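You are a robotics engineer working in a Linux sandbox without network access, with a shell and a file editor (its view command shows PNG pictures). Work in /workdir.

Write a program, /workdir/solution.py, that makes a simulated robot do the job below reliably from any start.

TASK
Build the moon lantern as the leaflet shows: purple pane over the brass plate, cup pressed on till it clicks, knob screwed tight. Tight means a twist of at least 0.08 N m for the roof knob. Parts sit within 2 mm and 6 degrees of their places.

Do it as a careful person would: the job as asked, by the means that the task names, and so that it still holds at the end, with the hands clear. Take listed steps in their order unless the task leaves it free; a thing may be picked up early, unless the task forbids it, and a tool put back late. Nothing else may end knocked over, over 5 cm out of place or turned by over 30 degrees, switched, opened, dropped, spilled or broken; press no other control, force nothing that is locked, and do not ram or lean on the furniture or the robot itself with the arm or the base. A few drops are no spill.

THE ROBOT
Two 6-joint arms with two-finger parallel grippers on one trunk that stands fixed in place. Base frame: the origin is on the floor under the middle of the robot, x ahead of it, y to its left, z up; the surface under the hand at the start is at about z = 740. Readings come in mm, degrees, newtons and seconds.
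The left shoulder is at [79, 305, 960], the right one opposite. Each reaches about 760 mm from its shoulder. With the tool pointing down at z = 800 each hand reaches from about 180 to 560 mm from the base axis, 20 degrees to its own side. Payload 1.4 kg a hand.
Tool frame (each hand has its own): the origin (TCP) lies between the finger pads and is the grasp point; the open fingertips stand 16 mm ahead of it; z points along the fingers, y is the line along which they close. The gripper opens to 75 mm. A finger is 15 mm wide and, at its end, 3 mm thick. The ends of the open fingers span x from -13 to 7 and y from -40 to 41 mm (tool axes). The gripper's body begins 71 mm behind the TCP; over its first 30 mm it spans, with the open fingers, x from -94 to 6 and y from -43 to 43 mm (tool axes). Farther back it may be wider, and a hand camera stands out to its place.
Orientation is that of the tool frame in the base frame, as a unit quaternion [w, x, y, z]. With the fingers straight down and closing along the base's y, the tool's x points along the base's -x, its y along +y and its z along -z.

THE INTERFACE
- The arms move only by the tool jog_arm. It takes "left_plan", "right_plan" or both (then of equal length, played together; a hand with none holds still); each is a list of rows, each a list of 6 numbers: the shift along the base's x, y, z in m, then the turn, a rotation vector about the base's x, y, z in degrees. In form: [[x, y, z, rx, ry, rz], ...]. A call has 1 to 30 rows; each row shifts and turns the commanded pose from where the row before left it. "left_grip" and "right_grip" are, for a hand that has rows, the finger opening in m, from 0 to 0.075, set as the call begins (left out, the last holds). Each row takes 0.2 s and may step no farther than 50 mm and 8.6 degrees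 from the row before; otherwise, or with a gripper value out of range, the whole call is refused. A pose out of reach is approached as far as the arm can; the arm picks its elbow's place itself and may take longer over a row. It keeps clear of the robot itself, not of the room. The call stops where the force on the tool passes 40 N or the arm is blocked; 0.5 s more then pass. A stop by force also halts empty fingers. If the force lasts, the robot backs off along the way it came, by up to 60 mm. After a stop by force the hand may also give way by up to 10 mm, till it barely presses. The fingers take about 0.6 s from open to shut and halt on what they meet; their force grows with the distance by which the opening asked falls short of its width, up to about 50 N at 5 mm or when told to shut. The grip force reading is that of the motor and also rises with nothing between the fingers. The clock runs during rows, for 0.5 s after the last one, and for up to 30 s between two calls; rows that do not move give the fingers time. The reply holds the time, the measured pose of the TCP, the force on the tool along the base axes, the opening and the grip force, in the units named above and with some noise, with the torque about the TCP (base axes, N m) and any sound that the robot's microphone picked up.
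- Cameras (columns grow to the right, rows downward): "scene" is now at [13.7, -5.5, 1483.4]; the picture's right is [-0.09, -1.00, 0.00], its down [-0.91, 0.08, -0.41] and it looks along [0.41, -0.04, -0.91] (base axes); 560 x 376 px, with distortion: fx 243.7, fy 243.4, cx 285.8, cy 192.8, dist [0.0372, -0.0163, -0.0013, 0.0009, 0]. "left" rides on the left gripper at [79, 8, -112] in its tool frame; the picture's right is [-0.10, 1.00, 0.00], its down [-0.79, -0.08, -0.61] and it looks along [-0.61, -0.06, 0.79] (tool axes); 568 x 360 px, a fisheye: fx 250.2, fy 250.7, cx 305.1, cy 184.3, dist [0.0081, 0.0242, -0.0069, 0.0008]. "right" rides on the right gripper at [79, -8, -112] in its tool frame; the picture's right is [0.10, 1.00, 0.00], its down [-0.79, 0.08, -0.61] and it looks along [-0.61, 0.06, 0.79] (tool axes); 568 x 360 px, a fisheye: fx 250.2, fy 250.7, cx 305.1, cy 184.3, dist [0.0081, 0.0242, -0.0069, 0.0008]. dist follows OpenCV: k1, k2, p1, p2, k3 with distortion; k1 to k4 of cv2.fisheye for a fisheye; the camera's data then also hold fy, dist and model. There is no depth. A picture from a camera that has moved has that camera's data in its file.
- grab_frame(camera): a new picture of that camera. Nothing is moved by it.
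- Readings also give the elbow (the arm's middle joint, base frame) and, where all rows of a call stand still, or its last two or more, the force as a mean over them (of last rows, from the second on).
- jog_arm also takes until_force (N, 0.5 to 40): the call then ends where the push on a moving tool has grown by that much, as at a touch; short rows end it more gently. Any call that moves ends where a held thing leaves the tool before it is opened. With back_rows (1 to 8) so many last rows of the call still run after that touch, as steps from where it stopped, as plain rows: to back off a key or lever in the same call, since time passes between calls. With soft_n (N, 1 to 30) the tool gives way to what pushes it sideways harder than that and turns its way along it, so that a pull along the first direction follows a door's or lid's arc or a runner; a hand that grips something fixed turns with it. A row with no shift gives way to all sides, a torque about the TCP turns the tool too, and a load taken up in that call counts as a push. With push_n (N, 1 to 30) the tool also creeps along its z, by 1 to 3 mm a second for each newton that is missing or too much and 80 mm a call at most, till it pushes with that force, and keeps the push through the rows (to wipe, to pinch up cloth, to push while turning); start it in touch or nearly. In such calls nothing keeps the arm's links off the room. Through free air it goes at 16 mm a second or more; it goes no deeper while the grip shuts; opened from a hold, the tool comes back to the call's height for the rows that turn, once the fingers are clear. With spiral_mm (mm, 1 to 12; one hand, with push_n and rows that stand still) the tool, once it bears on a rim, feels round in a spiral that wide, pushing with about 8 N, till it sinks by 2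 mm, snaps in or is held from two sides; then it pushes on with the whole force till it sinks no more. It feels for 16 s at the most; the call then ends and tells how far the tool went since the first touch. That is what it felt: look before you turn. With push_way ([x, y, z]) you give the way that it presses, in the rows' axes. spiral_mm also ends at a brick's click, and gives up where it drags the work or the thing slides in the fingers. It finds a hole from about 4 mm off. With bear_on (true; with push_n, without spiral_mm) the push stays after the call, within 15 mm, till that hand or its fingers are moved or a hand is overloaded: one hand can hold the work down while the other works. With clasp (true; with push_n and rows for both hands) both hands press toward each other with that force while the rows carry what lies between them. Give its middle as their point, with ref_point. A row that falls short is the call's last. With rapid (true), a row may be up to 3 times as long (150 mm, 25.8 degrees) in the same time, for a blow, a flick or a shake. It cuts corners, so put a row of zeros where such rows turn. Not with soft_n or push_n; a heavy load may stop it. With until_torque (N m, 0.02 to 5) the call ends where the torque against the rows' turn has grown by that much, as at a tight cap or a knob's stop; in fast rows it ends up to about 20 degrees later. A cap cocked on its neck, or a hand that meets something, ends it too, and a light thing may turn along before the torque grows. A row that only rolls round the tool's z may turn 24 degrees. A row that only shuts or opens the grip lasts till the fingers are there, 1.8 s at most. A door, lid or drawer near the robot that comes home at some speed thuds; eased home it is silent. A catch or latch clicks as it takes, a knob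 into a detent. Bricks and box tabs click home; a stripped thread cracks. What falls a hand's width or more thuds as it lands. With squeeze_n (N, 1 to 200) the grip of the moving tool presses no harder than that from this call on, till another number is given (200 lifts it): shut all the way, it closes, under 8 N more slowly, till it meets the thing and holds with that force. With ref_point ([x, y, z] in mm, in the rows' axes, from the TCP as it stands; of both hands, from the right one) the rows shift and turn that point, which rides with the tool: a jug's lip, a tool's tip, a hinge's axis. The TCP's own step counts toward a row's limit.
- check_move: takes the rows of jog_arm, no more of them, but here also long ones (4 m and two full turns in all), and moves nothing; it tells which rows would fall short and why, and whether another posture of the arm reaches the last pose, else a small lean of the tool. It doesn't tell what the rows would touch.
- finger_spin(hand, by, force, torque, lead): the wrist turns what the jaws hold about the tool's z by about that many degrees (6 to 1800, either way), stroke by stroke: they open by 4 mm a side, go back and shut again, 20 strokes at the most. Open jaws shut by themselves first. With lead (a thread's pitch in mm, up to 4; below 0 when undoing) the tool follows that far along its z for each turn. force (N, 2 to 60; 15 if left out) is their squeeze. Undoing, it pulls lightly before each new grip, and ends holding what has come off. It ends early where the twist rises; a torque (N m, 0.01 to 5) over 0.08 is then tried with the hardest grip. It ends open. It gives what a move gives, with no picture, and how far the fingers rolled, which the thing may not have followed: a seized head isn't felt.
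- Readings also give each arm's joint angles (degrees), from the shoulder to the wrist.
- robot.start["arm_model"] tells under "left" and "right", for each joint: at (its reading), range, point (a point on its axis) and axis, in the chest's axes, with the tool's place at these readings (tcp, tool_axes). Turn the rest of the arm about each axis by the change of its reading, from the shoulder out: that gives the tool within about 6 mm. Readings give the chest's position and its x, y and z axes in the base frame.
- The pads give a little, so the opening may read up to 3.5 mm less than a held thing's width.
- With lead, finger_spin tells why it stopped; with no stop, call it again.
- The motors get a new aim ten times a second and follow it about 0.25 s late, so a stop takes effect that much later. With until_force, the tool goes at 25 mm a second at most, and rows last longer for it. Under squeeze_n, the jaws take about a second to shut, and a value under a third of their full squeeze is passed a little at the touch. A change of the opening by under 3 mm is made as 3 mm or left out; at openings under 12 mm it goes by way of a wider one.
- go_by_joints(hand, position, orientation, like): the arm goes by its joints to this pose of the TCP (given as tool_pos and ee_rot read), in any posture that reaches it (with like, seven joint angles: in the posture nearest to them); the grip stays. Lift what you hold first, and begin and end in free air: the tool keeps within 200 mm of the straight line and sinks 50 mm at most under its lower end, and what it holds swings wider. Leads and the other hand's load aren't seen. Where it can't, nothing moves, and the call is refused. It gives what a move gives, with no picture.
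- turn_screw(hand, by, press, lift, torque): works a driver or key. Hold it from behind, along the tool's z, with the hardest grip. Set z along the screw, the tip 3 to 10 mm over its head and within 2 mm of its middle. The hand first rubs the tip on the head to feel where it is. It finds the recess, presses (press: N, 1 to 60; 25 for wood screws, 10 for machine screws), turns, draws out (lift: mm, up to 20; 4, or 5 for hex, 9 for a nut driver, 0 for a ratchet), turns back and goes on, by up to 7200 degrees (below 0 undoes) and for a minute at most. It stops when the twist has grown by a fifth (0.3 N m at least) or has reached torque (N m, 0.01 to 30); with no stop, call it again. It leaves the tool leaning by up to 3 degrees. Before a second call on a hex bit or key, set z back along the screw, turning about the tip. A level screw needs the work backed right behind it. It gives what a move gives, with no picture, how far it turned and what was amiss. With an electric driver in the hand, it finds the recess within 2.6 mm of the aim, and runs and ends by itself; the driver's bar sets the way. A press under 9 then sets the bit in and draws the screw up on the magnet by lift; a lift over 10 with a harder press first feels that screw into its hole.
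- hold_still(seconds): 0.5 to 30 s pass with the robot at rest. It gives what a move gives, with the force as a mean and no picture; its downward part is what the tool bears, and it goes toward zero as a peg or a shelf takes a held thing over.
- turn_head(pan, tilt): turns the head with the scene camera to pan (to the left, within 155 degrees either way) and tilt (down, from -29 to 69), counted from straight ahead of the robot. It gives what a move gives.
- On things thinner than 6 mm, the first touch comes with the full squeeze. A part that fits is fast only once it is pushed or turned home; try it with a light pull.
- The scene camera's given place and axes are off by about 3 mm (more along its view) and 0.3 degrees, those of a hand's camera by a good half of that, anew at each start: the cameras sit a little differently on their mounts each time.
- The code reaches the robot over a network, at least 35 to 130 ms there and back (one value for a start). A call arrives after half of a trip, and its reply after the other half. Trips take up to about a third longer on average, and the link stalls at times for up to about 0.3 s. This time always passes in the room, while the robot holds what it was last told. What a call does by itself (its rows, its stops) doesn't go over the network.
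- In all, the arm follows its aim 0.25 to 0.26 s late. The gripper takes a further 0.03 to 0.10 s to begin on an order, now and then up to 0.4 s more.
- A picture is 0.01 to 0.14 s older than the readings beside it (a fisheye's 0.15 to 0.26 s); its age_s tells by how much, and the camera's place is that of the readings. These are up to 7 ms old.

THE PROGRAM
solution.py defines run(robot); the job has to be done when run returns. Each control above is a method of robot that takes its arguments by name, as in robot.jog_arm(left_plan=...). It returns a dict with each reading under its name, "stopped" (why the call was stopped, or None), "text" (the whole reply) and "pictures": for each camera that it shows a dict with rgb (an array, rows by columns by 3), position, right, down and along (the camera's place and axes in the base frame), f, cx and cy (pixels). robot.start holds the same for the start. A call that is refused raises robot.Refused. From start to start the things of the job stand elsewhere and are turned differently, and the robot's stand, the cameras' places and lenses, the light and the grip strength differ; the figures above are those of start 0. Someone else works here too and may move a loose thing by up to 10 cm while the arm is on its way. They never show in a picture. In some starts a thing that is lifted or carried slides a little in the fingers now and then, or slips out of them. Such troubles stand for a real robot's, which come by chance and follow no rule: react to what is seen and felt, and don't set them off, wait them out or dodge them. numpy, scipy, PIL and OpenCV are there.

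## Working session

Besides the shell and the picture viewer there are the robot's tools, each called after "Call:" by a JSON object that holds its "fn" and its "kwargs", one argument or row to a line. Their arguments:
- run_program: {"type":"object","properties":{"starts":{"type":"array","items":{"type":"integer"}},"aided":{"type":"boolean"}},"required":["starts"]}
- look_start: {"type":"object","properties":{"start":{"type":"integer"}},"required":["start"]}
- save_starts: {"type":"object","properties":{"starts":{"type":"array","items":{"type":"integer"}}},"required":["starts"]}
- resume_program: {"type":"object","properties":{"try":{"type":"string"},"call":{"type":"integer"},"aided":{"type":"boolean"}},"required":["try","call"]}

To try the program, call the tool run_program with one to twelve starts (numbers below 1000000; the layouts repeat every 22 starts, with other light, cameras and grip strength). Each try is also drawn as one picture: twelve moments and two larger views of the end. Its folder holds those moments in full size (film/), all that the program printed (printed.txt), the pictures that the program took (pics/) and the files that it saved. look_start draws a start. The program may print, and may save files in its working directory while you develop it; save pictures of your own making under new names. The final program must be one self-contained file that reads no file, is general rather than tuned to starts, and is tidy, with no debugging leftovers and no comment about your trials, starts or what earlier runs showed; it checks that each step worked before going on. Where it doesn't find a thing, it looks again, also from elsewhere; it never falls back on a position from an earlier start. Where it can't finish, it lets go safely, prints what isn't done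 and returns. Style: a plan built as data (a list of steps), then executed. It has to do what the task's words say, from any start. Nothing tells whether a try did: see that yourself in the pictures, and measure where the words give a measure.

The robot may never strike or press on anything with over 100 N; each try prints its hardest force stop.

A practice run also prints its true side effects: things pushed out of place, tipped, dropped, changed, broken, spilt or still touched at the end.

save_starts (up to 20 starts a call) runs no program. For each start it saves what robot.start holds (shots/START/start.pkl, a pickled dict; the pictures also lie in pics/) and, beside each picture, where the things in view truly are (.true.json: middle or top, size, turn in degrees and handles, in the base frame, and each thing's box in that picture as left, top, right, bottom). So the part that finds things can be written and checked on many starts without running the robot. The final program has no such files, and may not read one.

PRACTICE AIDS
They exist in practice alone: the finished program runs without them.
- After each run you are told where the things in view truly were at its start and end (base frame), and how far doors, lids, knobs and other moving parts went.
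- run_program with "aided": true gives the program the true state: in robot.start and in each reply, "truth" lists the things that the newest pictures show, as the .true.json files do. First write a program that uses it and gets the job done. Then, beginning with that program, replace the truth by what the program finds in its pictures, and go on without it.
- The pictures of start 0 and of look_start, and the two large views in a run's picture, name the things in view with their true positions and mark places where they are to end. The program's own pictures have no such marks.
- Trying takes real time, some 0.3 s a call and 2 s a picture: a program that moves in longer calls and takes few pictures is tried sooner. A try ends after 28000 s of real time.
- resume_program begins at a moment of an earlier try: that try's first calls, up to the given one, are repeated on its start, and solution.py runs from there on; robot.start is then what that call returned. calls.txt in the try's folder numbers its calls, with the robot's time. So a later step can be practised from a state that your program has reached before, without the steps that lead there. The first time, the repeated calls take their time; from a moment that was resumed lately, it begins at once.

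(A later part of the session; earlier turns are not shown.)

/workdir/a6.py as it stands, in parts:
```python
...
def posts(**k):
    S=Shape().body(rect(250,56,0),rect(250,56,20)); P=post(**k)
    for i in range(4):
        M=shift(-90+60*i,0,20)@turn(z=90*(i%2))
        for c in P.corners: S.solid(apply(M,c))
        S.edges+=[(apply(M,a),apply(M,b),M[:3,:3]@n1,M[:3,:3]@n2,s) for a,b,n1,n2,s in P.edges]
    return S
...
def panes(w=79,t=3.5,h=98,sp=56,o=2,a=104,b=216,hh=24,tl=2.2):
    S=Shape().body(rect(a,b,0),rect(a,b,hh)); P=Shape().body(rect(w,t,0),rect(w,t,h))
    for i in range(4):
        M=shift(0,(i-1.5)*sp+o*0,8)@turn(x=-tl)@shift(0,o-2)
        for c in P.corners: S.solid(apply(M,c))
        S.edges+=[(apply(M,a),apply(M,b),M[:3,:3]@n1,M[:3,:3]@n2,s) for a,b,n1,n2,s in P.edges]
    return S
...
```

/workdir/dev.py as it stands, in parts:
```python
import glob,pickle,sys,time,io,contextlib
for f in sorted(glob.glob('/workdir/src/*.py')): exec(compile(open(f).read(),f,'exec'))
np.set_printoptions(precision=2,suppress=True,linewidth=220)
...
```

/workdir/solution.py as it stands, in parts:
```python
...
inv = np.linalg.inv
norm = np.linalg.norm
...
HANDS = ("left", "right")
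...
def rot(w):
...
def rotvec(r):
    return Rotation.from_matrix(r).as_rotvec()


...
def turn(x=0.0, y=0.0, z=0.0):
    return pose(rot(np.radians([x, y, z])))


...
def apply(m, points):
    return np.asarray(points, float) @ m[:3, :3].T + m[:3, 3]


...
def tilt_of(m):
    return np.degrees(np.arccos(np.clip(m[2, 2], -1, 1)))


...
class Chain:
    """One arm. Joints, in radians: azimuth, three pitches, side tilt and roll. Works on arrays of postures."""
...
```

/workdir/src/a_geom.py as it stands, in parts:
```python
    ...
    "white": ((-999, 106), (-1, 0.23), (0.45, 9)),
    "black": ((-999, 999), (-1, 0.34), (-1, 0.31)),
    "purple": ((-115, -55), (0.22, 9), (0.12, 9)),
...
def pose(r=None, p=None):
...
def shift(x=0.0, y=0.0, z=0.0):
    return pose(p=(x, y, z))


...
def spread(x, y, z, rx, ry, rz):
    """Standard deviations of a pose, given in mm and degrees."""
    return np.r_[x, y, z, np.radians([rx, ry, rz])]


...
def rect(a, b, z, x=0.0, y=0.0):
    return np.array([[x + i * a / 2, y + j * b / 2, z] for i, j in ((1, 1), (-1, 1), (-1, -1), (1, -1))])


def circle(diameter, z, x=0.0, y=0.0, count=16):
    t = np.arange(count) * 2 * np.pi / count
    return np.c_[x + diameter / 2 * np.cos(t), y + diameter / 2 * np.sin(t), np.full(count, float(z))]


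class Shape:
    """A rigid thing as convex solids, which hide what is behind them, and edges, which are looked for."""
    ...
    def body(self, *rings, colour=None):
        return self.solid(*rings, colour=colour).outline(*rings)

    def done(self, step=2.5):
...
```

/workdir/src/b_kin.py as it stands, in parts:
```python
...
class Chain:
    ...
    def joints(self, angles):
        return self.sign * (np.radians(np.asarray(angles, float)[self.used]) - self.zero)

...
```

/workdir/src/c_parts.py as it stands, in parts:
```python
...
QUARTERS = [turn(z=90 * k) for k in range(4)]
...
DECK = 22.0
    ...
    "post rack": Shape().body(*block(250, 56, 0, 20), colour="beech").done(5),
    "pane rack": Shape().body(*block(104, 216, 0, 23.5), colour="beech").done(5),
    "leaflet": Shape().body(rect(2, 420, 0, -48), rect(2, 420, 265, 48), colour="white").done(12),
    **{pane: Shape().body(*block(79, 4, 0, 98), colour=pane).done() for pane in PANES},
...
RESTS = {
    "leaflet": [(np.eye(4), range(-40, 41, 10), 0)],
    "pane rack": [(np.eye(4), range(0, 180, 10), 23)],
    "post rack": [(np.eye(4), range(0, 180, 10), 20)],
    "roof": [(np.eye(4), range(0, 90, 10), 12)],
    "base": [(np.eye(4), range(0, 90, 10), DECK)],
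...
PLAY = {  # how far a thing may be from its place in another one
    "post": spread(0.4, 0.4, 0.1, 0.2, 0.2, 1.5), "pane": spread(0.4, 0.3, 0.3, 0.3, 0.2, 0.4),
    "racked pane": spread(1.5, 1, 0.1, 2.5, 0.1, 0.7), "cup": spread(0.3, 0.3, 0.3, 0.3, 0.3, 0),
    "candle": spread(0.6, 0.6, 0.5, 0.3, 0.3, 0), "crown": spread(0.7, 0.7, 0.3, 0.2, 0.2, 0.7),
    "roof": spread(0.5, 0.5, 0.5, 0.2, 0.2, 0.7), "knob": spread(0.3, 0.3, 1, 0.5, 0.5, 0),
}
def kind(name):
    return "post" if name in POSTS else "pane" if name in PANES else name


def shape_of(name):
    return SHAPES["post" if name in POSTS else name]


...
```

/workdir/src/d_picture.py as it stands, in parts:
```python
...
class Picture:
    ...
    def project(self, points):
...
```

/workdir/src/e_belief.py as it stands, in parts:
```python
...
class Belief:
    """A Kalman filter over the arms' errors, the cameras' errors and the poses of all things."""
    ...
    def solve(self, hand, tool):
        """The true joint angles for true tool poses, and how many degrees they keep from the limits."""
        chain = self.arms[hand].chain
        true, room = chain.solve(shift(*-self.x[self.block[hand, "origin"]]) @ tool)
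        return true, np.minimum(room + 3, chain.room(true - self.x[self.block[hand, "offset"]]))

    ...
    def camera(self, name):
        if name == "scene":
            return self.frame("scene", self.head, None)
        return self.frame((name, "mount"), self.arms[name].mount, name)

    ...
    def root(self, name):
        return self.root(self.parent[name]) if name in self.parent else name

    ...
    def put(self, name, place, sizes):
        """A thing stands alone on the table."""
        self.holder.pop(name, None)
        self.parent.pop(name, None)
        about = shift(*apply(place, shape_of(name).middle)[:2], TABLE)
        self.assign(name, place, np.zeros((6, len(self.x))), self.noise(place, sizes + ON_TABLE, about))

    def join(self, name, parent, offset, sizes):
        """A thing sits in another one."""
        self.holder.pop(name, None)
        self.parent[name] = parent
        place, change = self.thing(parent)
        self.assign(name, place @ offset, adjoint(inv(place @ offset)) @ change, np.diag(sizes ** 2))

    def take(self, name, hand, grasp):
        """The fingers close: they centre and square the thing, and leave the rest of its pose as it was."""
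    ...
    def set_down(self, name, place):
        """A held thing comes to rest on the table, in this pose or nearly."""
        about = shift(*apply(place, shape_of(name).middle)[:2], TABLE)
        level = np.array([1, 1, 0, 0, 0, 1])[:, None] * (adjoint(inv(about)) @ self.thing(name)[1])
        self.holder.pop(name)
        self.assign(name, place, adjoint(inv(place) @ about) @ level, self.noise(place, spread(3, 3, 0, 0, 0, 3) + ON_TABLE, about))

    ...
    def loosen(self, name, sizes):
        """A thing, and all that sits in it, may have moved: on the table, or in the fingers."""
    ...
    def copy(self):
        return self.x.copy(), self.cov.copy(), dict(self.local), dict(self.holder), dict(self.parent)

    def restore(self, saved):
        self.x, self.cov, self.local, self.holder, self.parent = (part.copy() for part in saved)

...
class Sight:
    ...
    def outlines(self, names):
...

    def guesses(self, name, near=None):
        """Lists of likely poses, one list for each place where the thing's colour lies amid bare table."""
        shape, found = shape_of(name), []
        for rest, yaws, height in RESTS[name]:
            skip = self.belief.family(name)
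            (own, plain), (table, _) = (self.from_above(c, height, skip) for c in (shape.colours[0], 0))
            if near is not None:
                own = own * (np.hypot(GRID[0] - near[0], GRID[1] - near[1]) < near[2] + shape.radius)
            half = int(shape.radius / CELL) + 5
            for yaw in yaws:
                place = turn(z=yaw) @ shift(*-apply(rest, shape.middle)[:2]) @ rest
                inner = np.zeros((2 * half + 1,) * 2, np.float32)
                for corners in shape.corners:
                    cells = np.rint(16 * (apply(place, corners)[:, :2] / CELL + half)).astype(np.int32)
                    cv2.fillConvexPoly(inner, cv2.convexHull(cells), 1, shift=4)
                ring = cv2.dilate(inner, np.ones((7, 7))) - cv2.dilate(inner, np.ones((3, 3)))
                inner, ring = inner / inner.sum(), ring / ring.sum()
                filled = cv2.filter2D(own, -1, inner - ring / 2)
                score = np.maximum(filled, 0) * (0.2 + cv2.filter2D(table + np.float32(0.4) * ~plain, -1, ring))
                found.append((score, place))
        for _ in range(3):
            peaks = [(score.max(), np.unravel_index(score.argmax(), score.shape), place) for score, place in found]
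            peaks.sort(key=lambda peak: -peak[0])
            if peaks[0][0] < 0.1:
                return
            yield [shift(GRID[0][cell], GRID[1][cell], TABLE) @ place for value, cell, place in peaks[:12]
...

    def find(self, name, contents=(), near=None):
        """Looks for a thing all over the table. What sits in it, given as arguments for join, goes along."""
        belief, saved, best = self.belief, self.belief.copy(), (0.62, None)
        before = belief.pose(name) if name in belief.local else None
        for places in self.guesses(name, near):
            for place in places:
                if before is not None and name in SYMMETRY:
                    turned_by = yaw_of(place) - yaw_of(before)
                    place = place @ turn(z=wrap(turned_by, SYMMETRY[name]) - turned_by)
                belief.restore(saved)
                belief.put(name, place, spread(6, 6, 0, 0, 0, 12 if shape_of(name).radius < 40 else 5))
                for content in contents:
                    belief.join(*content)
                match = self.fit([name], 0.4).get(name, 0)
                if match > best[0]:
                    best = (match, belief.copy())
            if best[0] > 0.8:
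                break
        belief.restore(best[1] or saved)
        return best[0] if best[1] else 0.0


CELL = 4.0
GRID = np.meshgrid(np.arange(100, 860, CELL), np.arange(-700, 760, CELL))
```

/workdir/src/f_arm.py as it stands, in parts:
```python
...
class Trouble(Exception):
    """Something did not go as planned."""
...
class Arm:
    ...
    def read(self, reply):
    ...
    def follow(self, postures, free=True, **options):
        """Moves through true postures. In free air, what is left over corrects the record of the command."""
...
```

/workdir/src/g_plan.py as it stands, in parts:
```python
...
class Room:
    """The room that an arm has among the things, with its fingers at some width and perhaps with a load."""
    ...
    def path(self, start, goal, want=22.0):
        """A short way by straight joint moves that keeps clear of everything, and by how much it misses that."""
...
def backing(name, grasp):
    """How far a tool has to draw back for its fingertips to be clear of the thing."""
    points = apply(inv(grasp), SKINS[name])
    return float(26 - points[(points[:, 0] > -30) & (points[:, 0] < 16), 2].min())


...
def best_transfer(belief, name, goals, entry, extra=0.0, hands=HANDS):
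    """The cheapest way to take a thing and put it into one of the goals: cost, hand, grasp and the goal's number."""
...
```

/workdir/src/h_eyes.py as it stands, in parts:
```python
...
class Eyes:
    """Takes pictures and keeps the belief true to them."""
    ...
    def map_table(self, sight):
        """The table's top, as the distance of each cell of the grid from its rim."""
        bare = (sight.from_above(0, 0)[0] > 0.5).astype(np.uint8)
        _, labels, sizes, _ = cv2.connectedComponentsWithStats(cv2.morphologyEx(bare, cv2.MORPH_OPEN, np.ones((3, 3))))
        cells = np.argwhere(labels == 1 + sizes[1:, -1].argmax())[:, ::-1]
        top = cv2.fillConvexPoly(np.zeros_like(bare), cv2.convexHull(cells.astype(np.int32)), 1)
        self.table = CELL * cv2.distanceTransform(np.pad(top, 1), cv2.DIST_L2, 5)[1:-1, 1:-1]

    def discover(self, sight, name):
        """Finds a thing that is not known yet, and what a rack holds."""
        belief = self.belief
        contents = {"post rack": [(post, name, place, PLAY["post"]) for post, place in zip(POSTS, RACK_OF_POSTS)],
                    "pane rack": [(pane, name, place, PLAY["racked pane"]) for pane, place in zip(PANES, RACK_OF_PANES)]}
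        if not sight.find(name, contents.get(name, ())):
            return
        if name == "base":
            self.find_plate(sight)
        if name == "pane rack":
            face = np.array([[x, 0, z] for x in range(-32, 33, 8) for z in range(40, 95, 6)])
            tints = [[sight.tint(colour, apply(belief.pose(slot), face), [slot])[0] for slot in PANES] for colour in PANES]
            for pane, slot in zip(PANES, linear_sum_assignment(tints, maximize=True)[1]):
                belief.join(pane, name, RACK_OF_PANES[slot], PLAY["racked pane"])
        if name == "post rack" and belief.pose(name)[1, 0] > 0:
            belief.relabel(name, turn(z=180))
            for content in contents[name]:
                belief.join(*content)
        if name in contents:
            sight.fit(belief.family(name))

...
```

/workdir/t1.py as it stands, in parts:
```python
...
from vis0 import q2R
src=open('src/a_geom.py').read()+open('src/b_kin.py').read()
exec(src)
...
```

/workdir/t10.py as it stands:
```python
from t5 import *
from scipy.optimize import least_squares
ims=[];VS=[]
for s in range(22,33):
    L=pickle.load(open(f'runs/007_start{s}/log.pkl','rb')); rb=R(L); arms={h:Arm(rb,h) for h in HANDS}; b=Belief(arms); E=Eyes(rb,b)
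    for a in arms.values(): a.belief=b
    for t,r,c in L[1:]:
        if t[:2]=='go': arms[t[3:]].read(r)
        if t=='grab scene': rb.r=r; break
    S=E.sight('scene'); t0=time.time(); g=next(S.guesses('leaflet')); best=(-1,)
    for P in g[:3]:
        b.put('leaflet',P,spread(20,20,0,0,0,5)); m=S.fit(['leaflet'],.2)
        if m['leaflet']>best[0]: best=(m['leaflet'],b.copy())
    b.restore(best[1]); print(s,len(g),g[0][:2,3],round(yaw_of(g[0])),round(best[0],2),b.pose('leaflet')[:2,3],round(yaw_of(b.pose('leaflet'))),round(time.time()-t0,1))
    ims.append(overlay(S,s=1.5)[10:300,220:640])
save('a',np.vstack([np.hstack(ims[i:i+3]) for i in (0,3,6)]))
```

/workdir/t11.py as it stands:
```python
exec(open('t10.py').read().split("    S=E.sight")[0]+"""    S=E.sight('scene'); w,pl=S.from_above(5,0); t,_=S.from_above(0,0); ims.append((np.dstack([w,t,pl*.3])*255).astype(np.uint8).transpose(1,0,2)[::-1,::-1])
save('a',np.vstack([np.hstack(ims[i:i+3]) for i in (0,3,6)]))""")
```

View /workdir/v/a.png

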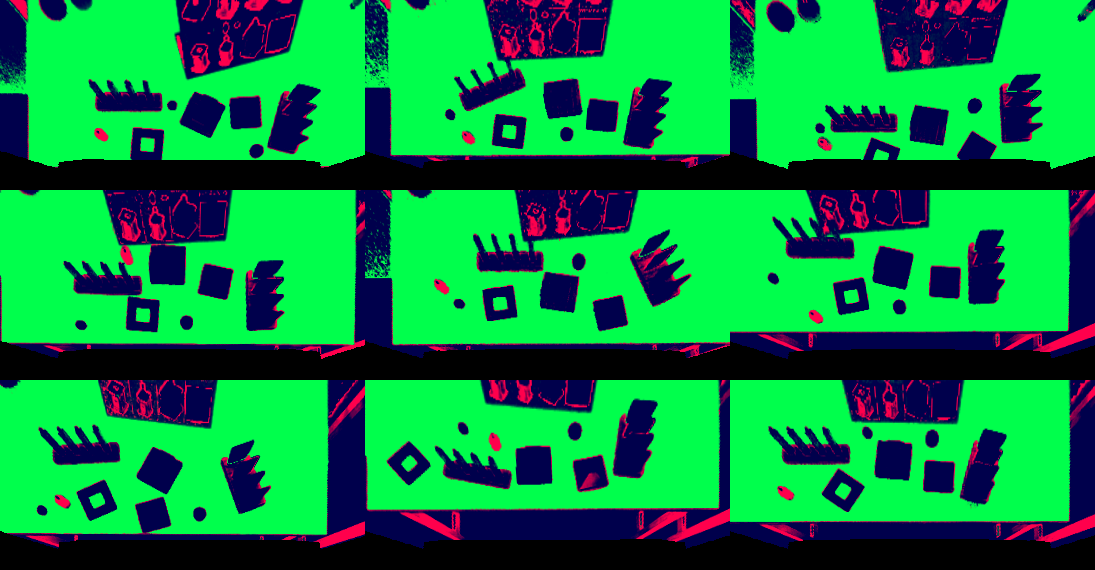

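```bash
cd /workdir; python - <<'E'
s=open('src/a_geom.py').read()
s=s.replace('''    "black":''','''    "paper": ((-999, 999), (-1, 0.13), (0.50, 9)),
    "black":''')
open('src/a_geom.py','w').write(s)
s=open('src/c_parts.py').read()
s=s.replace('48), colour="white")','48), colour="paper")')
open('src/c_parts.py','w').write(s)
s=open('src/e_belief.py').read()
s=s.replace("np.arange(100, 860, CELL)","np.arange(100, 940, CELL)").replace("def guesses(self, name, near=None)","def guesses(self, name, region)").replace('''            if near is not None:
                own = own * (np.hypot(GRID[0] - near[0], GRID[1] - near[1]) < near[2] + shape.radius)
''','').replace("cv2.filter2D(own, -1,","cv2.filter2D(own * region, -1,").replace("def find(self, name, contents=(), near=None)","def find(self, name, region, contents=())").replace("self.guesses(name, near)","self.guesses(name, region)").replace("Looks for a thing all over the table.","Looks for a thing in a region of the table.")
open('src/e_belief.py','w').write(s)
s=open('src/h_eyes.py').read()
s=s.replace("sight.find(name, contents.get(name, ()))","sight.find(name, self.table > 0, contents.get(name, ()))")
open('src/h_eyes.py','w').write(s)
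E
sed -i "s/t0=time.time(); g=next(S.guesses('leaflet'))/E.map_table(S); t0=time.time(); g=next(S.guesses('leaflet',E.table>0))/; s/spread(20,20,0,0,0,5)/spread(6,6,0,0,0,5)/" t10.py; python t10.py
```

```text
22 3 [ 624. -160.] 10 0.83 [ 629.9  -167.44] 15 0.3
23 4 [668.  40.] 0 0.77 [671.77  29.86] 1 0.3
24 4 [620. -60.] 0 0.78 [627.14 -70.39] 5 0.3
25 4 [884. 376.] -20 0.8 [692.82  88.67] 2 0.3
26 4 [704. -72.] 0 0.79 [711.52 -78.57] 4 0.2
27 4 [736. 108.] 0 0.68 [739.89 110.64] 3 0.3
28 3 [728. 120.] -10 0.81 [733.52 118.8 ] -8 0.3
29 3 [788. 104.] -10 0.76 [789.16  83.33] -6 0.3
30 2 [732. 112.] 0 0.75 [734.07  87.13] -2 0.3
31 2 [712.  92.] 0 0.77 [714.42  80.45] 1 0.3
32 4 [684.  52.] -10 0.76 [687.    35.68] -6 0.3
```

View /workdir/v/a.png

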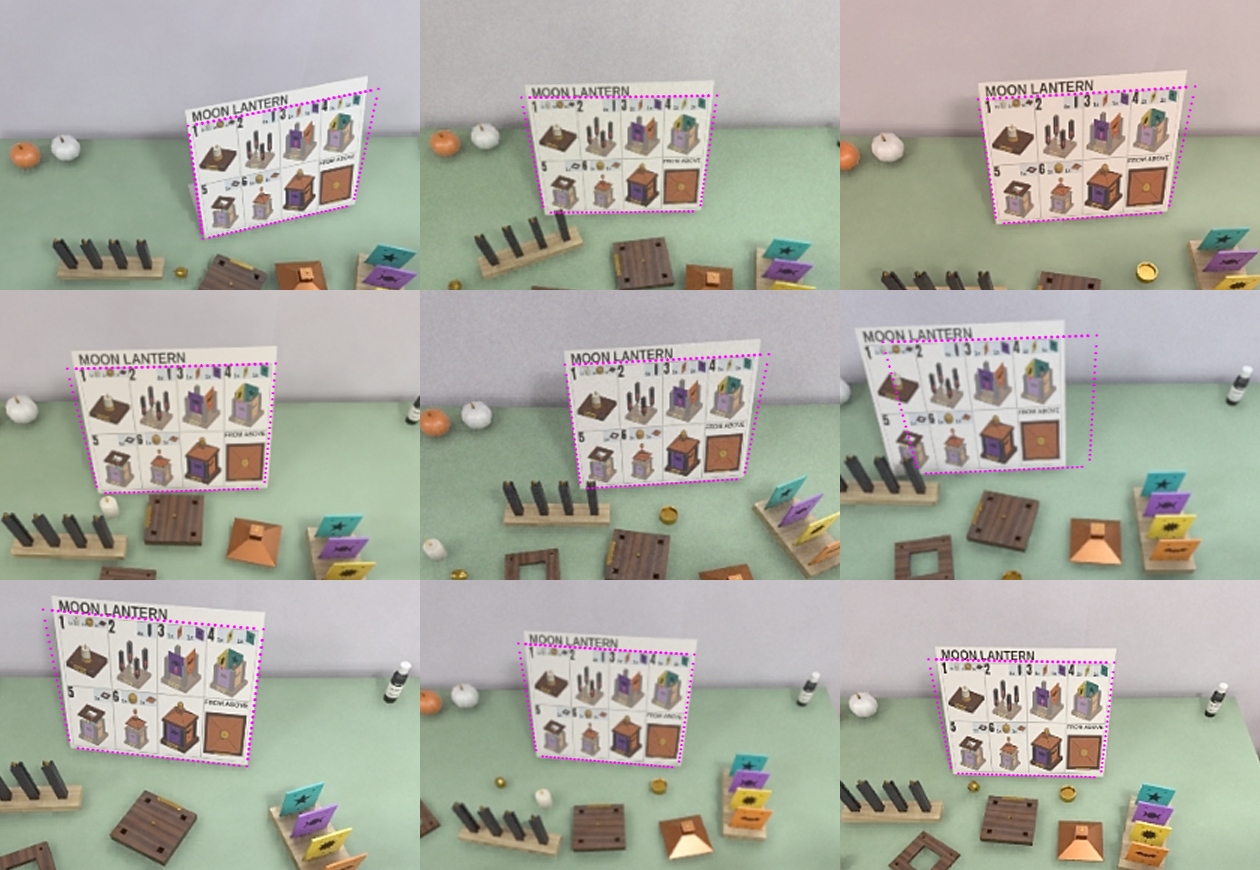

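```bash
cd /workdir; python - <<'E'
s=open('t10.py').read()
s=s.replace("    ims.append(overlay","    VS.append((b,S,b.pose('leaflet')@shift(-48)))\n    ims.append(overlay").replace("print(s,len(g)","0 and print(s,len(g)")
s+='''
for d in (130,150,170,193):
    row=[]
    for h in (245,255,265,275,285):
        SHAPES['leaflet']=Shape().body(rect(2,420,0,-d/2),rect(2,420,h,d/2),colour='paper').done(12); ms=[]
        for b,S,P in VS[:5]+VS[6:9]:
            sv=b.copy(); b.put('leaflet',P@shift(d/2),spread(3,6,0,0,0,1)); ms.append(S.fit(['leaflet'],.2)['leaflet']); b.restore(sv)
        row.append(np.mean(ms))
    print(d,np.array(row))
'''
open('t11.py','w').write(s)
E
python t11.py
```

```text
130 [0.85 0.76 0.81 0.89 0.66]
150 [0.74 0.8  0.86 0.7  0.73]
170 [0.81 0.8  0.68 0.72 0.72]
193 [0.73 0.67 0.68 0.69 0.7 ]
```

```bash
cd /workdir; sed -i 's/rect(2, 420, 0, -48), rect(2, 420, 265, 48)/rect(2, 420, 0, -67), rect(2, 420, 272, 67)/' src/c_parts.py
python - <<'E'
s=open('src/e_belief.py').read()
s=s.replace("belief.put(name, place, spread(6, 6, 0, 0, 0, 12 if shape_of(name).radius < 40 else 5))","belief.put(name, place, spread(doubt, doubt, 0, 0, 0, 12 if radius < 40 else 5))")
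s=s.replace("        before = belief.pose(name) if name in belief.local else None\n","        before, radius = belief.pose(name) if name in belief.local else None, shape_of(name).radius\n        doubt = 6 if radius < 150 else 20\n")
open('src/e_belief.py','w').write(s)
E
cat > src/i_skills.py <<'E'


# ---------------------------------------------------------------- handling things

DOWN = turn(y=180)
PARKED = {hand: shift(130, side * 560, 1000) @ turn(z=side * 70) @ DOWN for hand, side in zip(HANDS, (1, -1))}
SOCKETS = [quarter @ shift(-45, -45, DECK) for quarter in QUARTERS]
TIPS = {"post": [[0, 0, -12]], "pane": [[-39, 0, 0], [39, 0, 0]], "crown": [[-45, -45, 0], [45, 45, 0]],
        "roof": [[-30, -30, 0], [30, 30, 0]]}


class Hands:
    """Moves, picks and puts, with a look before and after each."""

    def __init__(self, robot):
        self.robot, self.arms = robot, {hand: Arm(robot, hand) for hand in HANDS}
        self.belief = Belief(self.arms)
        self.eyes = Eyes(robot, self.belief)
        for arm in self.arms.values():
            arm.belief = self.belief

    def held(self, hand):
        return next((name for name, holder in self.belief.holder.items() if holder == hand), None)

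    def posture(self, hand, tool):
        posture, room = self.belief.solve(hand, tool)
        if room < 0:
            raise Trouble(f"the {hand} hand cannot reach {tool[:3, 3].round()}")
        return posture

    def park(self, hand):
        if norm(self.belief.tool(hand)[:3, 3] - PARKED[hand][:3, 3]) > 60:
            self.travel(hand, PARKED[hand], alone=False)

    def travel(self, hand, tool, grip=None, alone=True, want=22.0):
        """Goes round whatever is in the way, after the other arm has made room."""
        belief, name = self.belief, self.held(hand)
        if alone:
            self.park(HANDS[hand == "left"])
        load = apply(inv(belief.tool(hand)) @ belief.pose(name), SKINS[name]) if name else None
        room = Room(belief, hand, max(self.arms[hand].width, grip or 0), load, [name])
        way, miss = room.path(belief.posture(hand), self.posture(hand, tool), want)
        note("travel", hand, tool[:3, 3].round(), len(way), round(miss, 1))  #D
        if miss > want / 2:
            raise Trouble(f"the {hand} hand has no free way to {tool[:3, 3].round()}")
        self.arms[hand].follow(way, pace=0.7 if name else 0.9, rest=2, grip=grip)

    def glide(self, hand, tool, pace=0.25, **options):
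        """Goes straight."""
        now = self.belief.tool(hand)
        way, turning = tool[:3, 3] - now[:3, 3], rotvec(tool[:3, :3] @ now[:3, :3].T)
        shares = np.linspace(0, 1, 2 + int(norm(way) / 35 + norm(turning) / 0.3))[1:]
        postures = [self.posture(hand, pose(rot(k * turning) @ now[:3, :3], now[:3, 3] + k * way)) for k in shares]
        return self.arms[hand].follow(postures, pace=pace, **options)

    def look(self, hand, *names):
        """A close look. The named things have to be where they are thought to be."""
        sight = self.eyes.look(hand, 420)
        for name in names:
            if sight.matches.get(name, 1) < 0.5:
                raise Trouble(f"the {name} is not where it was")
        return sight

    def pick(self, name, hand, grasp):
        belief, arm, grip = self.belief, self.arms[hand], GRIPS[kind(name)]

        def at(back):
            return belief.pose(name) @ grasp @ shift(z=-back)

        def off(back):
            return (inv(at(back)) @ belief.tool(hand))[:3, 3]

        back = backing(name, grasp)
        self.travel(hand, at(back + 10), grip=grip.width + 2 * grip.gap)
        self.look(hand, name)
        note("pick", name, off(back + 10))  #D
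        if norm(off(back)[:2]) > 3:
            self.glide(hand, at(back - 4))
        for _ in range(3):
            self.glide(hand, at(0))
            self.look(hand, name)
            note("  at", off(0))  #D
            if norm(off(0)) < 2:
                break
        arm.grip(0, squeeze_n=grip.squeeze)
        note("  width", arm.width)  #D
        if abs(arm.width - grip.width + 1) > 3:
            arm.grip(grip.width + 2 * grip.gap)
            self.glide(hand, at(back))
            raise Trouble(f"the fingers missed the {name}")
        belief.take(name, hand, grasp)

    def lift(self, name, height):
        hand = self.belief.holder[name]
        self.glide(hand, shift(z=height) @ self.belief.tool(hand))
        self.belief.loosen(name, spread(0.7, 0, 0.7, 0.3, 1.5, 0.3))
        self.look(hand, name)

    def tool_for(self, name, place):
        """The tool pose that brings a held thing into a place."""
        return place @ inv(self.belief.pose(name)) @ self.belief.tool(self.belief.holder[name])

    def miss(self, name, place):
        """How far the tips of a thing are from where they belong."""
        tips = TIPS.get(kind(name), [[0, 0, 0]])
        return apply(inv(place) @ self.belief.pose(name), tips) - tips

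    def align(self, name, parent, offset, height, within, tries=5):
        belief, hand = self.belief, self.belief.holder[name]
        for _ in range(tries):
            self.glide(hand, self.tool_for(name, shift(z=height) @ belief.pose(parent) @ offset))
            self.look(hand)
            miss = self.miss(name, belief.pose(parent) @ offset)
            note("  align", height, miss)  #D
            if norm(miss[:, :2], axis=1).max() < within:
                break

    def let_go(self, name, parent=None, offset=None):
        belief, hand, grip = self.belief, self.belief.holder[name], GRIPS[kind(name)]
        grasp = inv(belief.pose(name)) @ belief.tool(hand)
        self.arms[hand].grip(grip.width + 12)
        if parent:
            belief.join(name, parent, offset, PLAY[kind(name)])
            belief.loosen(belief.root(name), spread(1.5, 1.5, 0, 0, 0, 1))
        else:
            belief.set_down(name, offset)
        self.glide(hand, belief.pose(name) @ grasp @ shift(z=-backing(name, grasp)))
        return self.look(hand)
E
cat > devhead.py <<'E'


# ---- dev
import pickle, time
LOG = []
def note(*a):
    with open("notes.txt", "a") as f: print("[%d]" % CALLS[0], *[str(np.round(x, 1).tolist()).replace(" ", "") if isinstance(x, np.ndarray) else round(x, 2) if isinstance(x, float) else x for x in a], file=f)
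CALLS = [0]
class Rec:
    def __init__(s, r): s.r = r; s.start = r.start; s.Refused = r.Refused
    def __getattr__(s, n):
        def call(**kw):
            r = getattr(s.r, n)(**kw); CALLS[0] += 1
            LOG.append((CALLS[0], n, kw, {k: v for k, v in r.items() if k != "pictures"}))
            odd = [l for l in r["text"].split("\n") if not l.startswith(("left_", "right_", "chest", "head pan", "time_s"))]
            if odd and n != "grab_frame": note("   >>", n, odd)
            return r
        return call
def state(h):
    b = h.belief
    return dict(b={k: v for k, v in b.__dict__.items() if k != "arms"}, e={k: v for k, v in h.eyes.__dict__.items() if k not in ("robot", "belief")},
                a={n: {k: (v.__dict__ if k == "chain" else v) for k, v in a.__dict__.items() if k not in ("robot", "belief", "reply")} for n, a in h.arms.items()},
                h={k: v for k, v in h.__dict__.items() if k not in ("robot", "arms", "belief", "eyes")}, calls=CALLS[0])
def revive(cls, robot, st):
    h = cls.__new__(cls); h.robot = robot; h.arms = {}; h.__dict__.update(st["h"])
    h.belief = Belief.__new__(Belief); h.belief.__dict__.update(st["b"], arms=h.arms)
    h.eyes = Eyes.__new__(Eyes); h.eyes.__dict__.update(st["e"], robot=robot, belief=h.belief)
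    for n, d in st["a"].items():
        a = h.arms[n] = Arm.__new__(Arm); a.__dict__.update(d, robot=robot, belief=h.belief); a.chain = Chain.__new__(Chain); a.chain.__dict__.update(d["chain"])
    CALLS[0] = st["calls"]
    return h
CUR = [None]
def mark(tag):
    os.makedirs("st", exist_ok=True); pickle.dump(state(CUR[0]), open("st/m%03d.pkl" % CALLS[0], "wb")); note("==== MARK", tag, "cpu %d" % time.process_time())
_sight = Eyes.sight
def _s(self, camera):
    st = pickle.dumps(state(CUR[0])) if CUR[0] else None
    s = _sight(self, camera); p = s.picture
    if st:
        os.makedirs("st", exist_ok=True)
        pickle.dump((st, camera, dict(rgb=p.rgb, f=p.focal[0], fy=p.focal[1], cx=p.centre[0], cy=p.centre[1], dist=p.lens, model="fisheye" if p.fisheye else "", right=p.told[:3, 0], down=p.told[:3, 1], along=p.told[:3, 2], position=p.told[:3, 3])), open("st/p%03d.pkl" % CALLS[0], "wb"))
    return s
Eyes.sight = _s
_look = Eyes.look
def _l(self, *a, **k):
    s = _look(self, *a, **k); low = " ".join("%s %.2f" % (n, v) for n, v in s.matches.items() if v < 0.62)
    if low: note("     low:", low)
    return s
Eyes.look = _l
E
cat > mk.py <<'E'
import glob,sys,re
src=''.join(open(f).read() for f in sorted(glob.glob('/workdir/src/*.py')))
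if sys.argv[1]=='final': out=re.sub(r'.*#D\n','',src)
else: out=src+open('/workdir/devhead.py').read()+open(sys.argv[1]).read()
compile(out,'solution.py','exec'); open('/workdir/solution.py','w').write(out); print(len(out.split('\n')),'lines')
E
cat > xlib.py <<'E'
import traceback
def run(robot):
    try: main(Rec(robot))
    except Exception: note(traceback.format_exc()); print(traceback.format_exc()[-600:])
    finally: pickle.dump(LOG,open('log.pkl','wb'))
def survey(h):
    for hand in HANDS: h.park(hand)
    h.robot.turn_head(pan=0,tilt=62); s=h.eyes.sight('scene'); h.eyes.map_table(s)
    for n in RESTS: h.eyes.discover(s,n)
    for hand,side in zip(HANDS,(1,-1)):
        for tool in (shift(330,side*380,970)@turn(z=side*15)@turn(y=175),shift(360,side*110,960)@turn(z=-side*25)@turn(y=168)):
            h.travel(hand,tool,want=40); h.eyes.look(hand)
    mark('survey')
def fetch(h,name,parent,offsets,hands=HANDS):
    b=h.belief; g=GRIPS[kind(name)]; offsets=np.array(offsets)
    cost,hand,grasp,k=best_transfer(b,name,b.pose(parent)@offsets,g.entry,hands=hands); note('plan',name,cost,hand,k,'lean',180-tilt_of(grasp),grasp[:3,3])
    h.pick(name,hand,grasp); h.lift(name,g.lift); off=offsets[k]
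    h.travel(hand,h.tool_for(name,shift(z=g.entry+22)@b.pose(parent)@off)); h.look(hand); note('  hover',h.miss(name,b.pose(parent)@off))
    return hand,off
def down(h,name,parent,off,heights,**kw):
    b=h.belief; hand=b.holder[name]; a=h.arms[hand]
    for z in heights:
        h.glide(hand,h.tool_for(name,shift(z=z)@b.pose(parent)@off),free=False,**kw); pre=h.miss(name,b.pose(parent)@off)
        b.loosen(name,spread(.5,0,.5,.3,.7,.3)); b.loosen(b.root(parent),spread(1,1,0,0,0,.5)); h.look(hand)
        note('  down',z,pre,h.miss(name,b.pose(parent)@off),'lag',np.degrees(a.aim-a.q),'F',np.array(a.reply[hand+'_contact_force']))
SPIN=[turn(z=a) for a in ROUND]
E
cat > x1.py <<'E'
exec(open('/workdir/xlib.py').read())
def main(robot):
    h=CUR[0]=Hands(robot); b=h.belief; survey(h)
    hand,off=fetch(h,'cup','base',[shift(z=DECK)@s for s in SPIN]); mark('cup hover')
    h.align('cup','base',off,9,0.8); mark('cup aligned')
    down(h,'cup','base',off,[3,-2,-6,-10,-15,-20])
    h.let_go('cup','base',off); mark('cup done')
    h.park(hand); h.eyes.look('scene')
E
python mk.py x1.py
```

```text
1439 lines
```

Call:
{"fn": "run_program", "kwargs": {
  "starts": [0],
  "aided": true
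}}

```text
start 0: the program ran to its end; ended at 77 s after 53 calls; force stops 1, the hardest at 40 N; side effects: none; picture: runs/008_start0/film.png
truly, at the start (base frame, mm): lantern base middle [391.0, -50.0, 754.0], turned 65.0 degrees; battery candle middle [309.0, 343.0, 771.0], turned -12.0 degrees; grooved post middle [444.0, 329.0, 809.0], turned -91.0 degrees; grooved post middle [444.0, 269.0, 809.0], turned -1.0 degrees; grooved post middle [443.0, 209.0, 809.0], turned -91.0 degrees; grooved post middle [442.0, 149.0, 809.0], turned -1.0 degrees; lantern pane middle [384.0, -394.0, 797.0], turned -105.0 degrees; lantern pane middle [276.0, -365.0, 797.0], turned -105.0 degrees; lantern pane middle [438.0, -409.0, 797.0], turned -105.0 degrees; lantern pane middle [330.0, -380.0, 797.0], turned -105.0 degrees; lantern crown middle [277.0, 168.0, 746.0], turned -95.0 degrees; lantern roof middle [402.0, -220.0, 773.0], turned -86.0 degrees; candle cup middle [250.0, -261.0, 750.0], turned 2.0 degrees; roof knob middle [428.0, 72.0, 754.0], turned 83.0 degrees; pane holder middle [359.0, -388.0, 752.0], turned -105.0 degrees; post holder middle [443.0, 239.0, 750.0], turned -91.0 degrees
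truly, at the end (base frame, mm): lantern base middle [391.0, -50.0, 754.0], turned 65.0 degrees; battery candle middle [309.0, 343.0, 771.0], turned -12.0 degrees; grooved post middle [444.0, 329.0, 809.0], turned -91.0 degrees; grooved post middle [444.0, 269.0, 809.0], turned -1.0 degrees; grooved post middle [443.0, 209.0, 809.0], turned -91.0 degrees; grooved post middle [442.0, 149.0, 809.0], turned -1.0 degrees; lantern pane middle [384.0, -394.0, 797.0], turned -105.0 degrees; lantern pane middle [276.0, -365.0, 797.0], turned -105.0 degrees; lantern pane middle [438.0, -409.0, 797.0], turned -105.0 degrees; lantern pane middle [330.0, -380.0, 797.0], turned -105.0 degrees; lantern crown middle [277.0, 168.0, 746.0], turned -95.0 degrees; lantern roof middle [402.0, -220.0, 773.0], turned -86.0 degrees; candle cup middle [390.0, -50.0, 773.0], turned -45.0 degrees; roof knob middle [428.0, 72.0, 754.0], turned 83.0 degrees; pane holder middle [359.0, -388.0, 752.0], turned -105.0 degrees
```

```bash
cd /workdir; cat runs/008_start0/notes.txt; tail -3 runs/008_start0/calls.txt | cut -c1-200
```

```text
[0] travel left [130.0,560.0,1000.0] 1 0
[1]    >> jog_arm ["left joints allow a turn about the tool's z of: [120.0, -130.0]"]
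[1] travel right [130.0,-560.0,1000.0] 1 0
[2]    >> jog_arm ["right joints allow a turn about the tool's z of: [130.0, -120.0]"]
[4] travel left [330.0,380.0,970.0] 1 10.0
[5]    >> jog_arm ["left joints allow a turn about the tool's z of: [120.0, -120.0]"]
[6] travel left [360.0,110.0,960.0] 1 10.0
[7]    >> jog_arm ["left joints allow a turn about the tool's z of: [130.0, -110.0]"]
[8] travel left [130.0,560.0,1000.0] 1 0
[9]    >> jog_arm ["left joints allow a turn about the tool's z of: [120.0, -130.0]"]
[9] travel right [330.0,-380.0,970.0] 1 10.0
[10]    >> jog_arm ["right joints allow a turn about the tool's z of: [120.0, -120.0]"]
[11] travel right [360.0,-110.0,960.0] 1 10.0
[12]    >> jog_arm ["right joints allow a turn about the tool's z of: [110.0, -130.0]"]
[13] ==== MARK survey cpu 8
[13] plan cup 2.03 right 17 lean 10.0 [0.0,0.0,22.0]
[13] travel right [244.0,-265.0,798.0] 1 0
[14]    >> jog_arm ["right joints allow a turn about the tool's z of: [170.0, -30.0]"]
[15]      low: base 0.33
[15] pick cup [-0.1,-2.3,-0.5]
[16]    >> jog_arm ["right joints allow a turn about the tool's z of: [20.0, -20.0]"]
[17]   at [3.9,2.4,0.5]
[18]    >> jog_arm ["right joints allow a turn about the tool's z of: [190.0, -40.0]"]
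[19]   at [-6.5,-7.9,-0.9]
[20]    >> jog_arm ["right joints allow a turn about the tool's z of: [20.0, -20.0]"]
[21]   at [-0.7,0.7,-0.4]
[22]    >> jog_arm ["right joints allow a turn about the tool's z of: [20.0, -40.0]"]
[22]   width 42.8
[23]    >> jog_arm ["right joints allow a turn about the tool's z of: [190.0, -50.0]"]
[24]      low: base 0.28
[24] travel right [389.0,-49.0,813.0] 2 0
[25]    >> jog_arm ["right joints allow a turn about the tool's z of: [100.0, -140.0]"]
[26]      low: post rack 0.53
[26]   hover [[1.2,0.5,27.0]]
[26] ==== MARK cup hover cpu 10
[27]    >> jog_arm ["right joints allow a turn about the tool's z of: [100.0, -140.0]"]
[28]      low: post rack 0.49
[28]   align 9 [[1.0,-1.5,10.2]]
[29]    >> jog_arm ["right joints allow a turn about the tool's z of: [100.0, -140.0]"]
[30]      low: post rack 0.52 cup 0.58
[30]   align 9 [[1.3,0.6,8.1]]
[31]    >> jog_arm ["right joints allow a turn about the tool's z of: [100.0, -140.0]"]
[32]      low: post rack 0.55 cup 0.57
[32]   align 9 [[0.3,-4.5,5.9]]
[33]    >> jog_arm ["right joints allow a turn about the tool's z of: [100.0, -140.0]"]
[34]      low: post rack 0.52 cup 0.56 knob 0.57
[34]   align 9 [[-1.4,-2.6,8.1]]
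[35]    >> jog_arm ["right joints allow a turn about the tool's z of: [100.0, -140.0]"]
[36]      low: post rack 0.54
[36]   align 9 [[0.1,3.4,10.8]]
[36] ==== MARK cup aligned cpu 12
[37]    >> jog_arm ["right joints allow a turn about the tool's z of: [100.0, -140.0]"]
[38]      low: post rack 0.53 cup 0.57
[38]   down 3 [[0.4,2.2,5.5]] [[0.5,3.3,6.9]] lag [-0.5,1.5,1.0,-0.7,-0.8,-0.7] F [2.3,2.6,1.4]
[39]    >> jog_arm ["right joints allow a turn about the tool's z of: [100.0, -140.0]"]
[40]      low: post rack 0.54 cup 0.52 knob 0.59
[40]   down -2 [[0.3,1.5,2.7]] [[0.3,0.9,2.0]] lag [-0.5,2.2,0.4,-0.5,-0.9,-0.5] F [0.6,1.5,2.0]
[41]    >> jog_arm ["right joints allow a turn about the tool's z of: [100.0, -140.0]"]
[42]      low: post rack 0.52 cup 0.54 knob 0.58
[42]   down -6 [[0.1,1.4,2.0]] [[0.3,0.9,1.9]] lag [-0.5,2.5,-1.7,-1.0,-0.9,0.8] F [-6.7,-6.2,1.3]
[43]    >> jog_arm ["right joints allow a turn about the tool's z of: [100.0, -140.0]"]
[44]      low: post rack 0.53 knob 0.60
[44]   down -10 [[0.1,1.3,1.2]] [[0.2,0.5,1.0]] lag [-0.5,2.9,-1.5,-1.6,-0.9,0.5] F [-6.6,-5.0,2.9]
[45]    >> jog_arm ["right joints allow a turn about the tool's z of: [100.0, -140.0]"]
[46]      low: post rack 0.52 knob 0.61
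[46]   down -15 [[-0.4,0.8,0.1]] [[0.0,0.4,0.9]] lag [0.3,3.0,1.5,-3.1,-0.9,-0.7] F [3.3,0.8,8.9]
[47]    >> jog_arm ["right joints allow a turn about the tool's z of: [100.0, -140.0]"]
[48]      low: post rack 0.54
[48]   down -20 [[0.2,0.2,-0.1]] [[0.0,0.4,0.9]] lag [0.3,3.7,1.8,-4.1,0.9,-0.4] F [4.8,1.7,12.0]
[49]    >> jog_arm ["right joints allow a turn about the tool's z of: [100.0, -140.0]", 'stops so far: 1, the hardest at 40 N', 'stopped in row 1 (right hand): the force on the tool passed its limit at 40 N (the readings are from after the stop); the commanded pose is now the measured one']
[50]    >> jog_arm ["right joints allow a turn about the tool's z of: [100.0, -140.0]", 'stops so far: 1, the hardest at 40 N']
[51]      low: post rack 0.52 knob 0.50
[51] ==== MARK cup done cpu 15
[51] travel right [130.0,-560.0,1000.0] 2 0
[52]    >> jog_arm ["right joints allow a turn about the tool's z of: [130.0, -110.0]", 'stops so far: 1, the hardest at 40 N']
51 70.9 s grab_frame
52 77.2 s jog_arm
53 77.2 s grab_frame
```

```bash
cd /workdir; cat > dev.py <<'E'
import glob,pickle,sys,time,io,contextlib,json
for f in sorted(glob.glob('/workdir/src/*.py')): exec(compile(open(f).read(),f,'exec'))
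_l0,_s0=Eyes.look,Eyes.sight
exec(open('/workdir/devhead.py').read()); Eyes.look,Eyes.sight=_l0,_s0
def note(*a): print(*[np.round(x,1).tolist() if isinstance(x,np.ndarray) else round(x,2) if isinstance(x,float) else x for x in a])
np.set_printoptions(precision=2,suppress=True,linewidth=220)
def save(n,im): cv2.imwrite('/workdir/v/'+n+'.png',np.ascontiguousarray(im[...,::-1]))
def rundir(r): return glob.glob(f'/workdir/runs/{r}*')[0]
def true_poses(truth):
    out={}; posts=[]; panes=[]
    for t in truth:
        n=t['name']; x,y,z=t['centre']; Y=turn(z=t['yaw'])
        if n=='roof knob': out['knob']=shift(x,y,z)@Y@turn(y=t['tilt'])@shift(z=-17.5)
        elif n=='grooved post': posts.append(shift(x,y,z-49)@Y)
        elif n=='lantern pane': panes.append(shift(x,y,z)@Y@turn(x=1)@shift(z=-49))
        elif n.split()[0] in('lantern','battery','candle','pane','post'): out[{'lantern base':'base','battery candle':'candle','lantern crown':'crown','lantern roof':'roof','candle cup':'cup','pane holder':'pane rack','post holder':'post rack'}[n]]=shift(x,y,t['foot_top_z'][0])@Y
    if len(posts)==4: out.update({f'post {i+1}':p for i,p in enumerate(posts)})
    if len(panes)==4: out.update(zip(('purple','orange','teal','yellow'),panes))
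    return out
def q2R(q): return Rotation.from_quat([q[1],q[2],q[3],q[0]]).as_matrix()
def overlay(sight,names=None,s=2,matches={}):
    p=sight.picture; b=sight.belief; im=cv2.resize((255*(p.rgb/255.)**.75).astype(np.uint8),None,fx=s,fy=s,interpolation=cv2.INTER_CUBIC); back=inv(b.camera(p.camera)[0])
    for n,o in sight.outlines(names or list(b.local)).items():
        u=(p.project(apply(back@b.pose(n),o.points))+.5)*s-.5
        for q,r in zip(u,o.rim): cv2.circle(im,tuple(np.round(q*16).astype(int)),10,(255,0,255) if r else (0,255,255),-1,cv2.LINE_AA,4)
        if n in matches: cv2.putText(im,'%.2f'%matches[n],tuple(u[u[:,1].argmin()].astype(int)),0,.5,(255,255,0) if matches[n]>.6 else (255,0,0),1,cv2.LINE_AA)
    return im
class Still:
    def __init__(s,cam,data): s.r={'pictures':{cam:data}}
    def grab_frame(s,camera): return s.r
def snap(r,call,cls=None):
    st,cam,data=pickle.load(open(rundir(r)+'/st/p%03d.pkl'%int(call),'rb')); return revive(cls or globals().get('Builder',Hands),Still(cam,data),pickle.loads(st)),cam
def marked(r,call): return revive(globals().get('Builder',Hands),None,pickle.load(open(rundir(r)+'/st/m%03d.pkl'%int(call),'rb')))
E
cat > show.py <<'E'
# show.py run scale call[:x0,y0,x1,y1] ...   (refits from the saved state; call prefixed with r = raw)
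from dev import *
sc=float(sys.argv[2]); ims=[]
for a in sys.argv[3:]:
    run=sys.argv[1]
    if '/' in a: run,a=a.split('/')
    c,_,box=a.partition(':'); h,cam=snap(run,c.lstrip('r'))
    if c[0]=='r': im=cv2.resize((255*(h.eyes.sight(cam).picture.rgb/255.)**.75).astype(np.uint8),None,fx=sc,fy=sc,interpolation=cv2.INTER_CUBIC)
    else: S=h.eyes.look(cam,420 if cam!='scene' else 1e4); im=overlay(S,s=sc,matches=S.matches)
    x0,y0,x1,y1=(int(float(v)*sc) for v in (box.split(',') if box else (0,0,560,360))); im=np.ascontiguousarray(im[y0:y1,x0:x1]); cv2.putText(im,a.split(':')[0],(3,15),0,.6,(0,255,0),2); ims.append(im)
H,W=max(i.shape[0] for i in ims),max(i.shape[1] for i in ims); ims=[np.pad(i,((0,H-i.shape[0]),(0,W-i.shape[1]),(0,0))) for i in ims]
n=max(1,min(len(ims),1600//W))
while len(ims)%n: ims.append(ims[0]*0)
save('a',np.vstack([np.hstack(ims[i:i+n]) for i in range(0,len(ims),n)]))
E
cat > jl.py <<'E'
# joint log: jl.py run hand first last
from dev import *
L=pickle.load(open(rundir(sys.argv[1])+'/log.pkl','rb')); hand=sys.argv[2]; st=pickle.load(open('shots/0/start.pkl','rb')); ch=Chain(st,hand)
cmd=ch.tool(ch.joints(st[hand+'_joint angles'])); q0=None
for n,f,kw,r in L:
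    if f!='jog_arm' or hand+'_plan' not in kw: continue
    c0=ch.solve(cmd)[0]
    for row in kw[hand+'_plan']: cmd=pose(rot(np.radians(row[3:]))@cmd[:3,:3],cmd[:3,3]+1000*np.array(row[:3]))
    q=ch.joints(r[hand+'_joint angles']); c=ch.solve(cmd)[0]
    if int(sys.argv[3])<=n<=int(sys.argv[4]): print(n,len(kw[hand+'_plan']),'dcmd',np.degrees(c-c0).round(1),'dq',np.degrees(q-q0).round(1),'lag',np.degrees(c-q).round(1))
    q0=q
E
python jl.py 008 right 11 48; python show.py 008 1.4 15 24 32 48
```

```text
12 11 dcmd [47.6 10.1 -9.9 -9.3  1.5  6.7] dq [ 47.6   7.4  -7.  -10.1   1.1   6.6] lag [ 0.2  1.3 -1.5 -0.7  1.1  0.8]
14 10 dcmd [-18.3 -20.2  63.4 -37.6 -11.6 -60.4] dq [-17.5 -18.1  61.1 -37.2  -9.4 -58.6] lag [-0.6 -0.8  0.8 -1.  -1.1 -1. ]
16 7 dcmd [  2.4  12.4   2.5 -12.2  -0.1   3.2] dq [  1.3  10.9   2.7 -12.3  -0.4   1.7] lag [ 0.5  0.7  0.6 -1.  -0.9  0.5]
18 6 dcmd [ 0.7 -2.2 -2.6 -0.3  1.7 -2.6] dq [ 0.6 -0.5 -1.3 -0.4  0.3 -1.5] lag [ 0.6 -1.  -0.7 -0.9  0.5 -0.6]
20 5 dcmd [ 0.1 -0.4  2.5  2.3  0.4  2.7] dq [ 0.2 -0.5  1.3  0.5  0.1  1.3] lag [ 0.5 -1.   0.5  1.   0.8  0.7]
22 1 dcmd [0. 0. 0. 0. 0. 0.] dq [0.2 0.  0.  0.  0.2 0.3] lag [ 0.3 -1.   0.5  1.   0.6  0.4]
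23 5 dcmd [-0.  -4.4 -3.3  5.1  0.  -0. ] dq [ 0.  -4.5 -1.7  4.8  0.1  0.1] lag [ 0.3 -0.8 -1.1  1.3  0.5  0.3]
25 15 dcmd [ 20.8  39.1 -63.9  23.8  10.6  67.8] dq [ 20.8  37.3 -63.6  25.3  10.2  67.4] lag [ 0.3  1.  -1.4 -0.2  0.9  0.7]
27 5 dcmd [ 0.3  1.4  4.3 -4.3  0.4  0.8] dq [ 0.1  1.3  2.1 -3.5  0.2  0.7] lag [ 0.5  1.1  0.8 -1.   1.1  0.7]
29 4 dcmd [ 0.3 -2.4  0.5 -0.9  0.2  0.2] dq [ 0.2 -0.1  0.5 -1.   0.5  0.4] lag [ 0.5 -1.3  0.8 -0.9  0.8  0.5]
31 4 dcmd [ 0.1 -0.4  0.   2.4 -1.8 -1.9] dq [ 0.1 -0.1  0.6  0.4 -0.3 -0.7] lag [ 0.5 -1.6  0.2  1.1 -0.7 -0.7]
33 3 dcmd [ 0.1 -0.3 -2.1 -0.  -0.3  2.1] dq [ 0.  -0.1 -0.6  0.5 -0.3  0.6] lag [ 0.6 -1.8 -1.3  0.6 -0.7  0.8]
35 3 dcmd [ 0.  -0.2 -0.  -2.3  2.1 -0. ] dq [ 0.1  0.  -0.7 -0.4  0.6  0.3] lag [ 0.5 -2.  -0.6 -1.3  0.8  0.5]
37 5 dcmd [-1.1  2.5  2.9 -1.5 -2.  -1.8] dq [-0.3  0.2  1.4 -1.8 -0.4 -0.7] lag [-0.2  0.3  0.9 -1.  -0.8 -0.6]
39 2 dcmd [-0.1  0.6  0.5 -1.  -0.1  0. ] dq [-0.1  0.   1.  -1.2  0.  -0.2] lag [-0.2  0.9  0.4 -0.8 -0.9 -0.4]
41 4 dcmd [ 0.   0.4 -2.1 -0.7  0.1  2. ] dq [ 0.   0.   0.  -0.1  0.   0.6] lag [-0.2  1.4 -1.7 -1.4 -0.9  0.9]
43 3 dcmd [-0.   0.5  0.1 -0.7  0.  -0. ] dq [ 0.   0.2  0.  -0.1  0.   0.3] lag [-0.2  1.7 -1.6 -1.9 -0.9  0.6]
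45 5 dcmd [ 1.1  0.1  3.1 -1.7 -0.1 -1.9] dq [ 0.4  0.1  0.  -0.1  0.  -0.6] lag [ 0.5  1.7  1.6 -3.5 -0.9 -0.6]
47 5 dcmd [ 0.   0.6  0.6 -1.3  2.1 -0.1] dq [ 0.  -0.1  0.3 -0.4  0.3 -0.3] lag [ 0.5  2.4  1.9 -4.4  0.9 -0.4]
```

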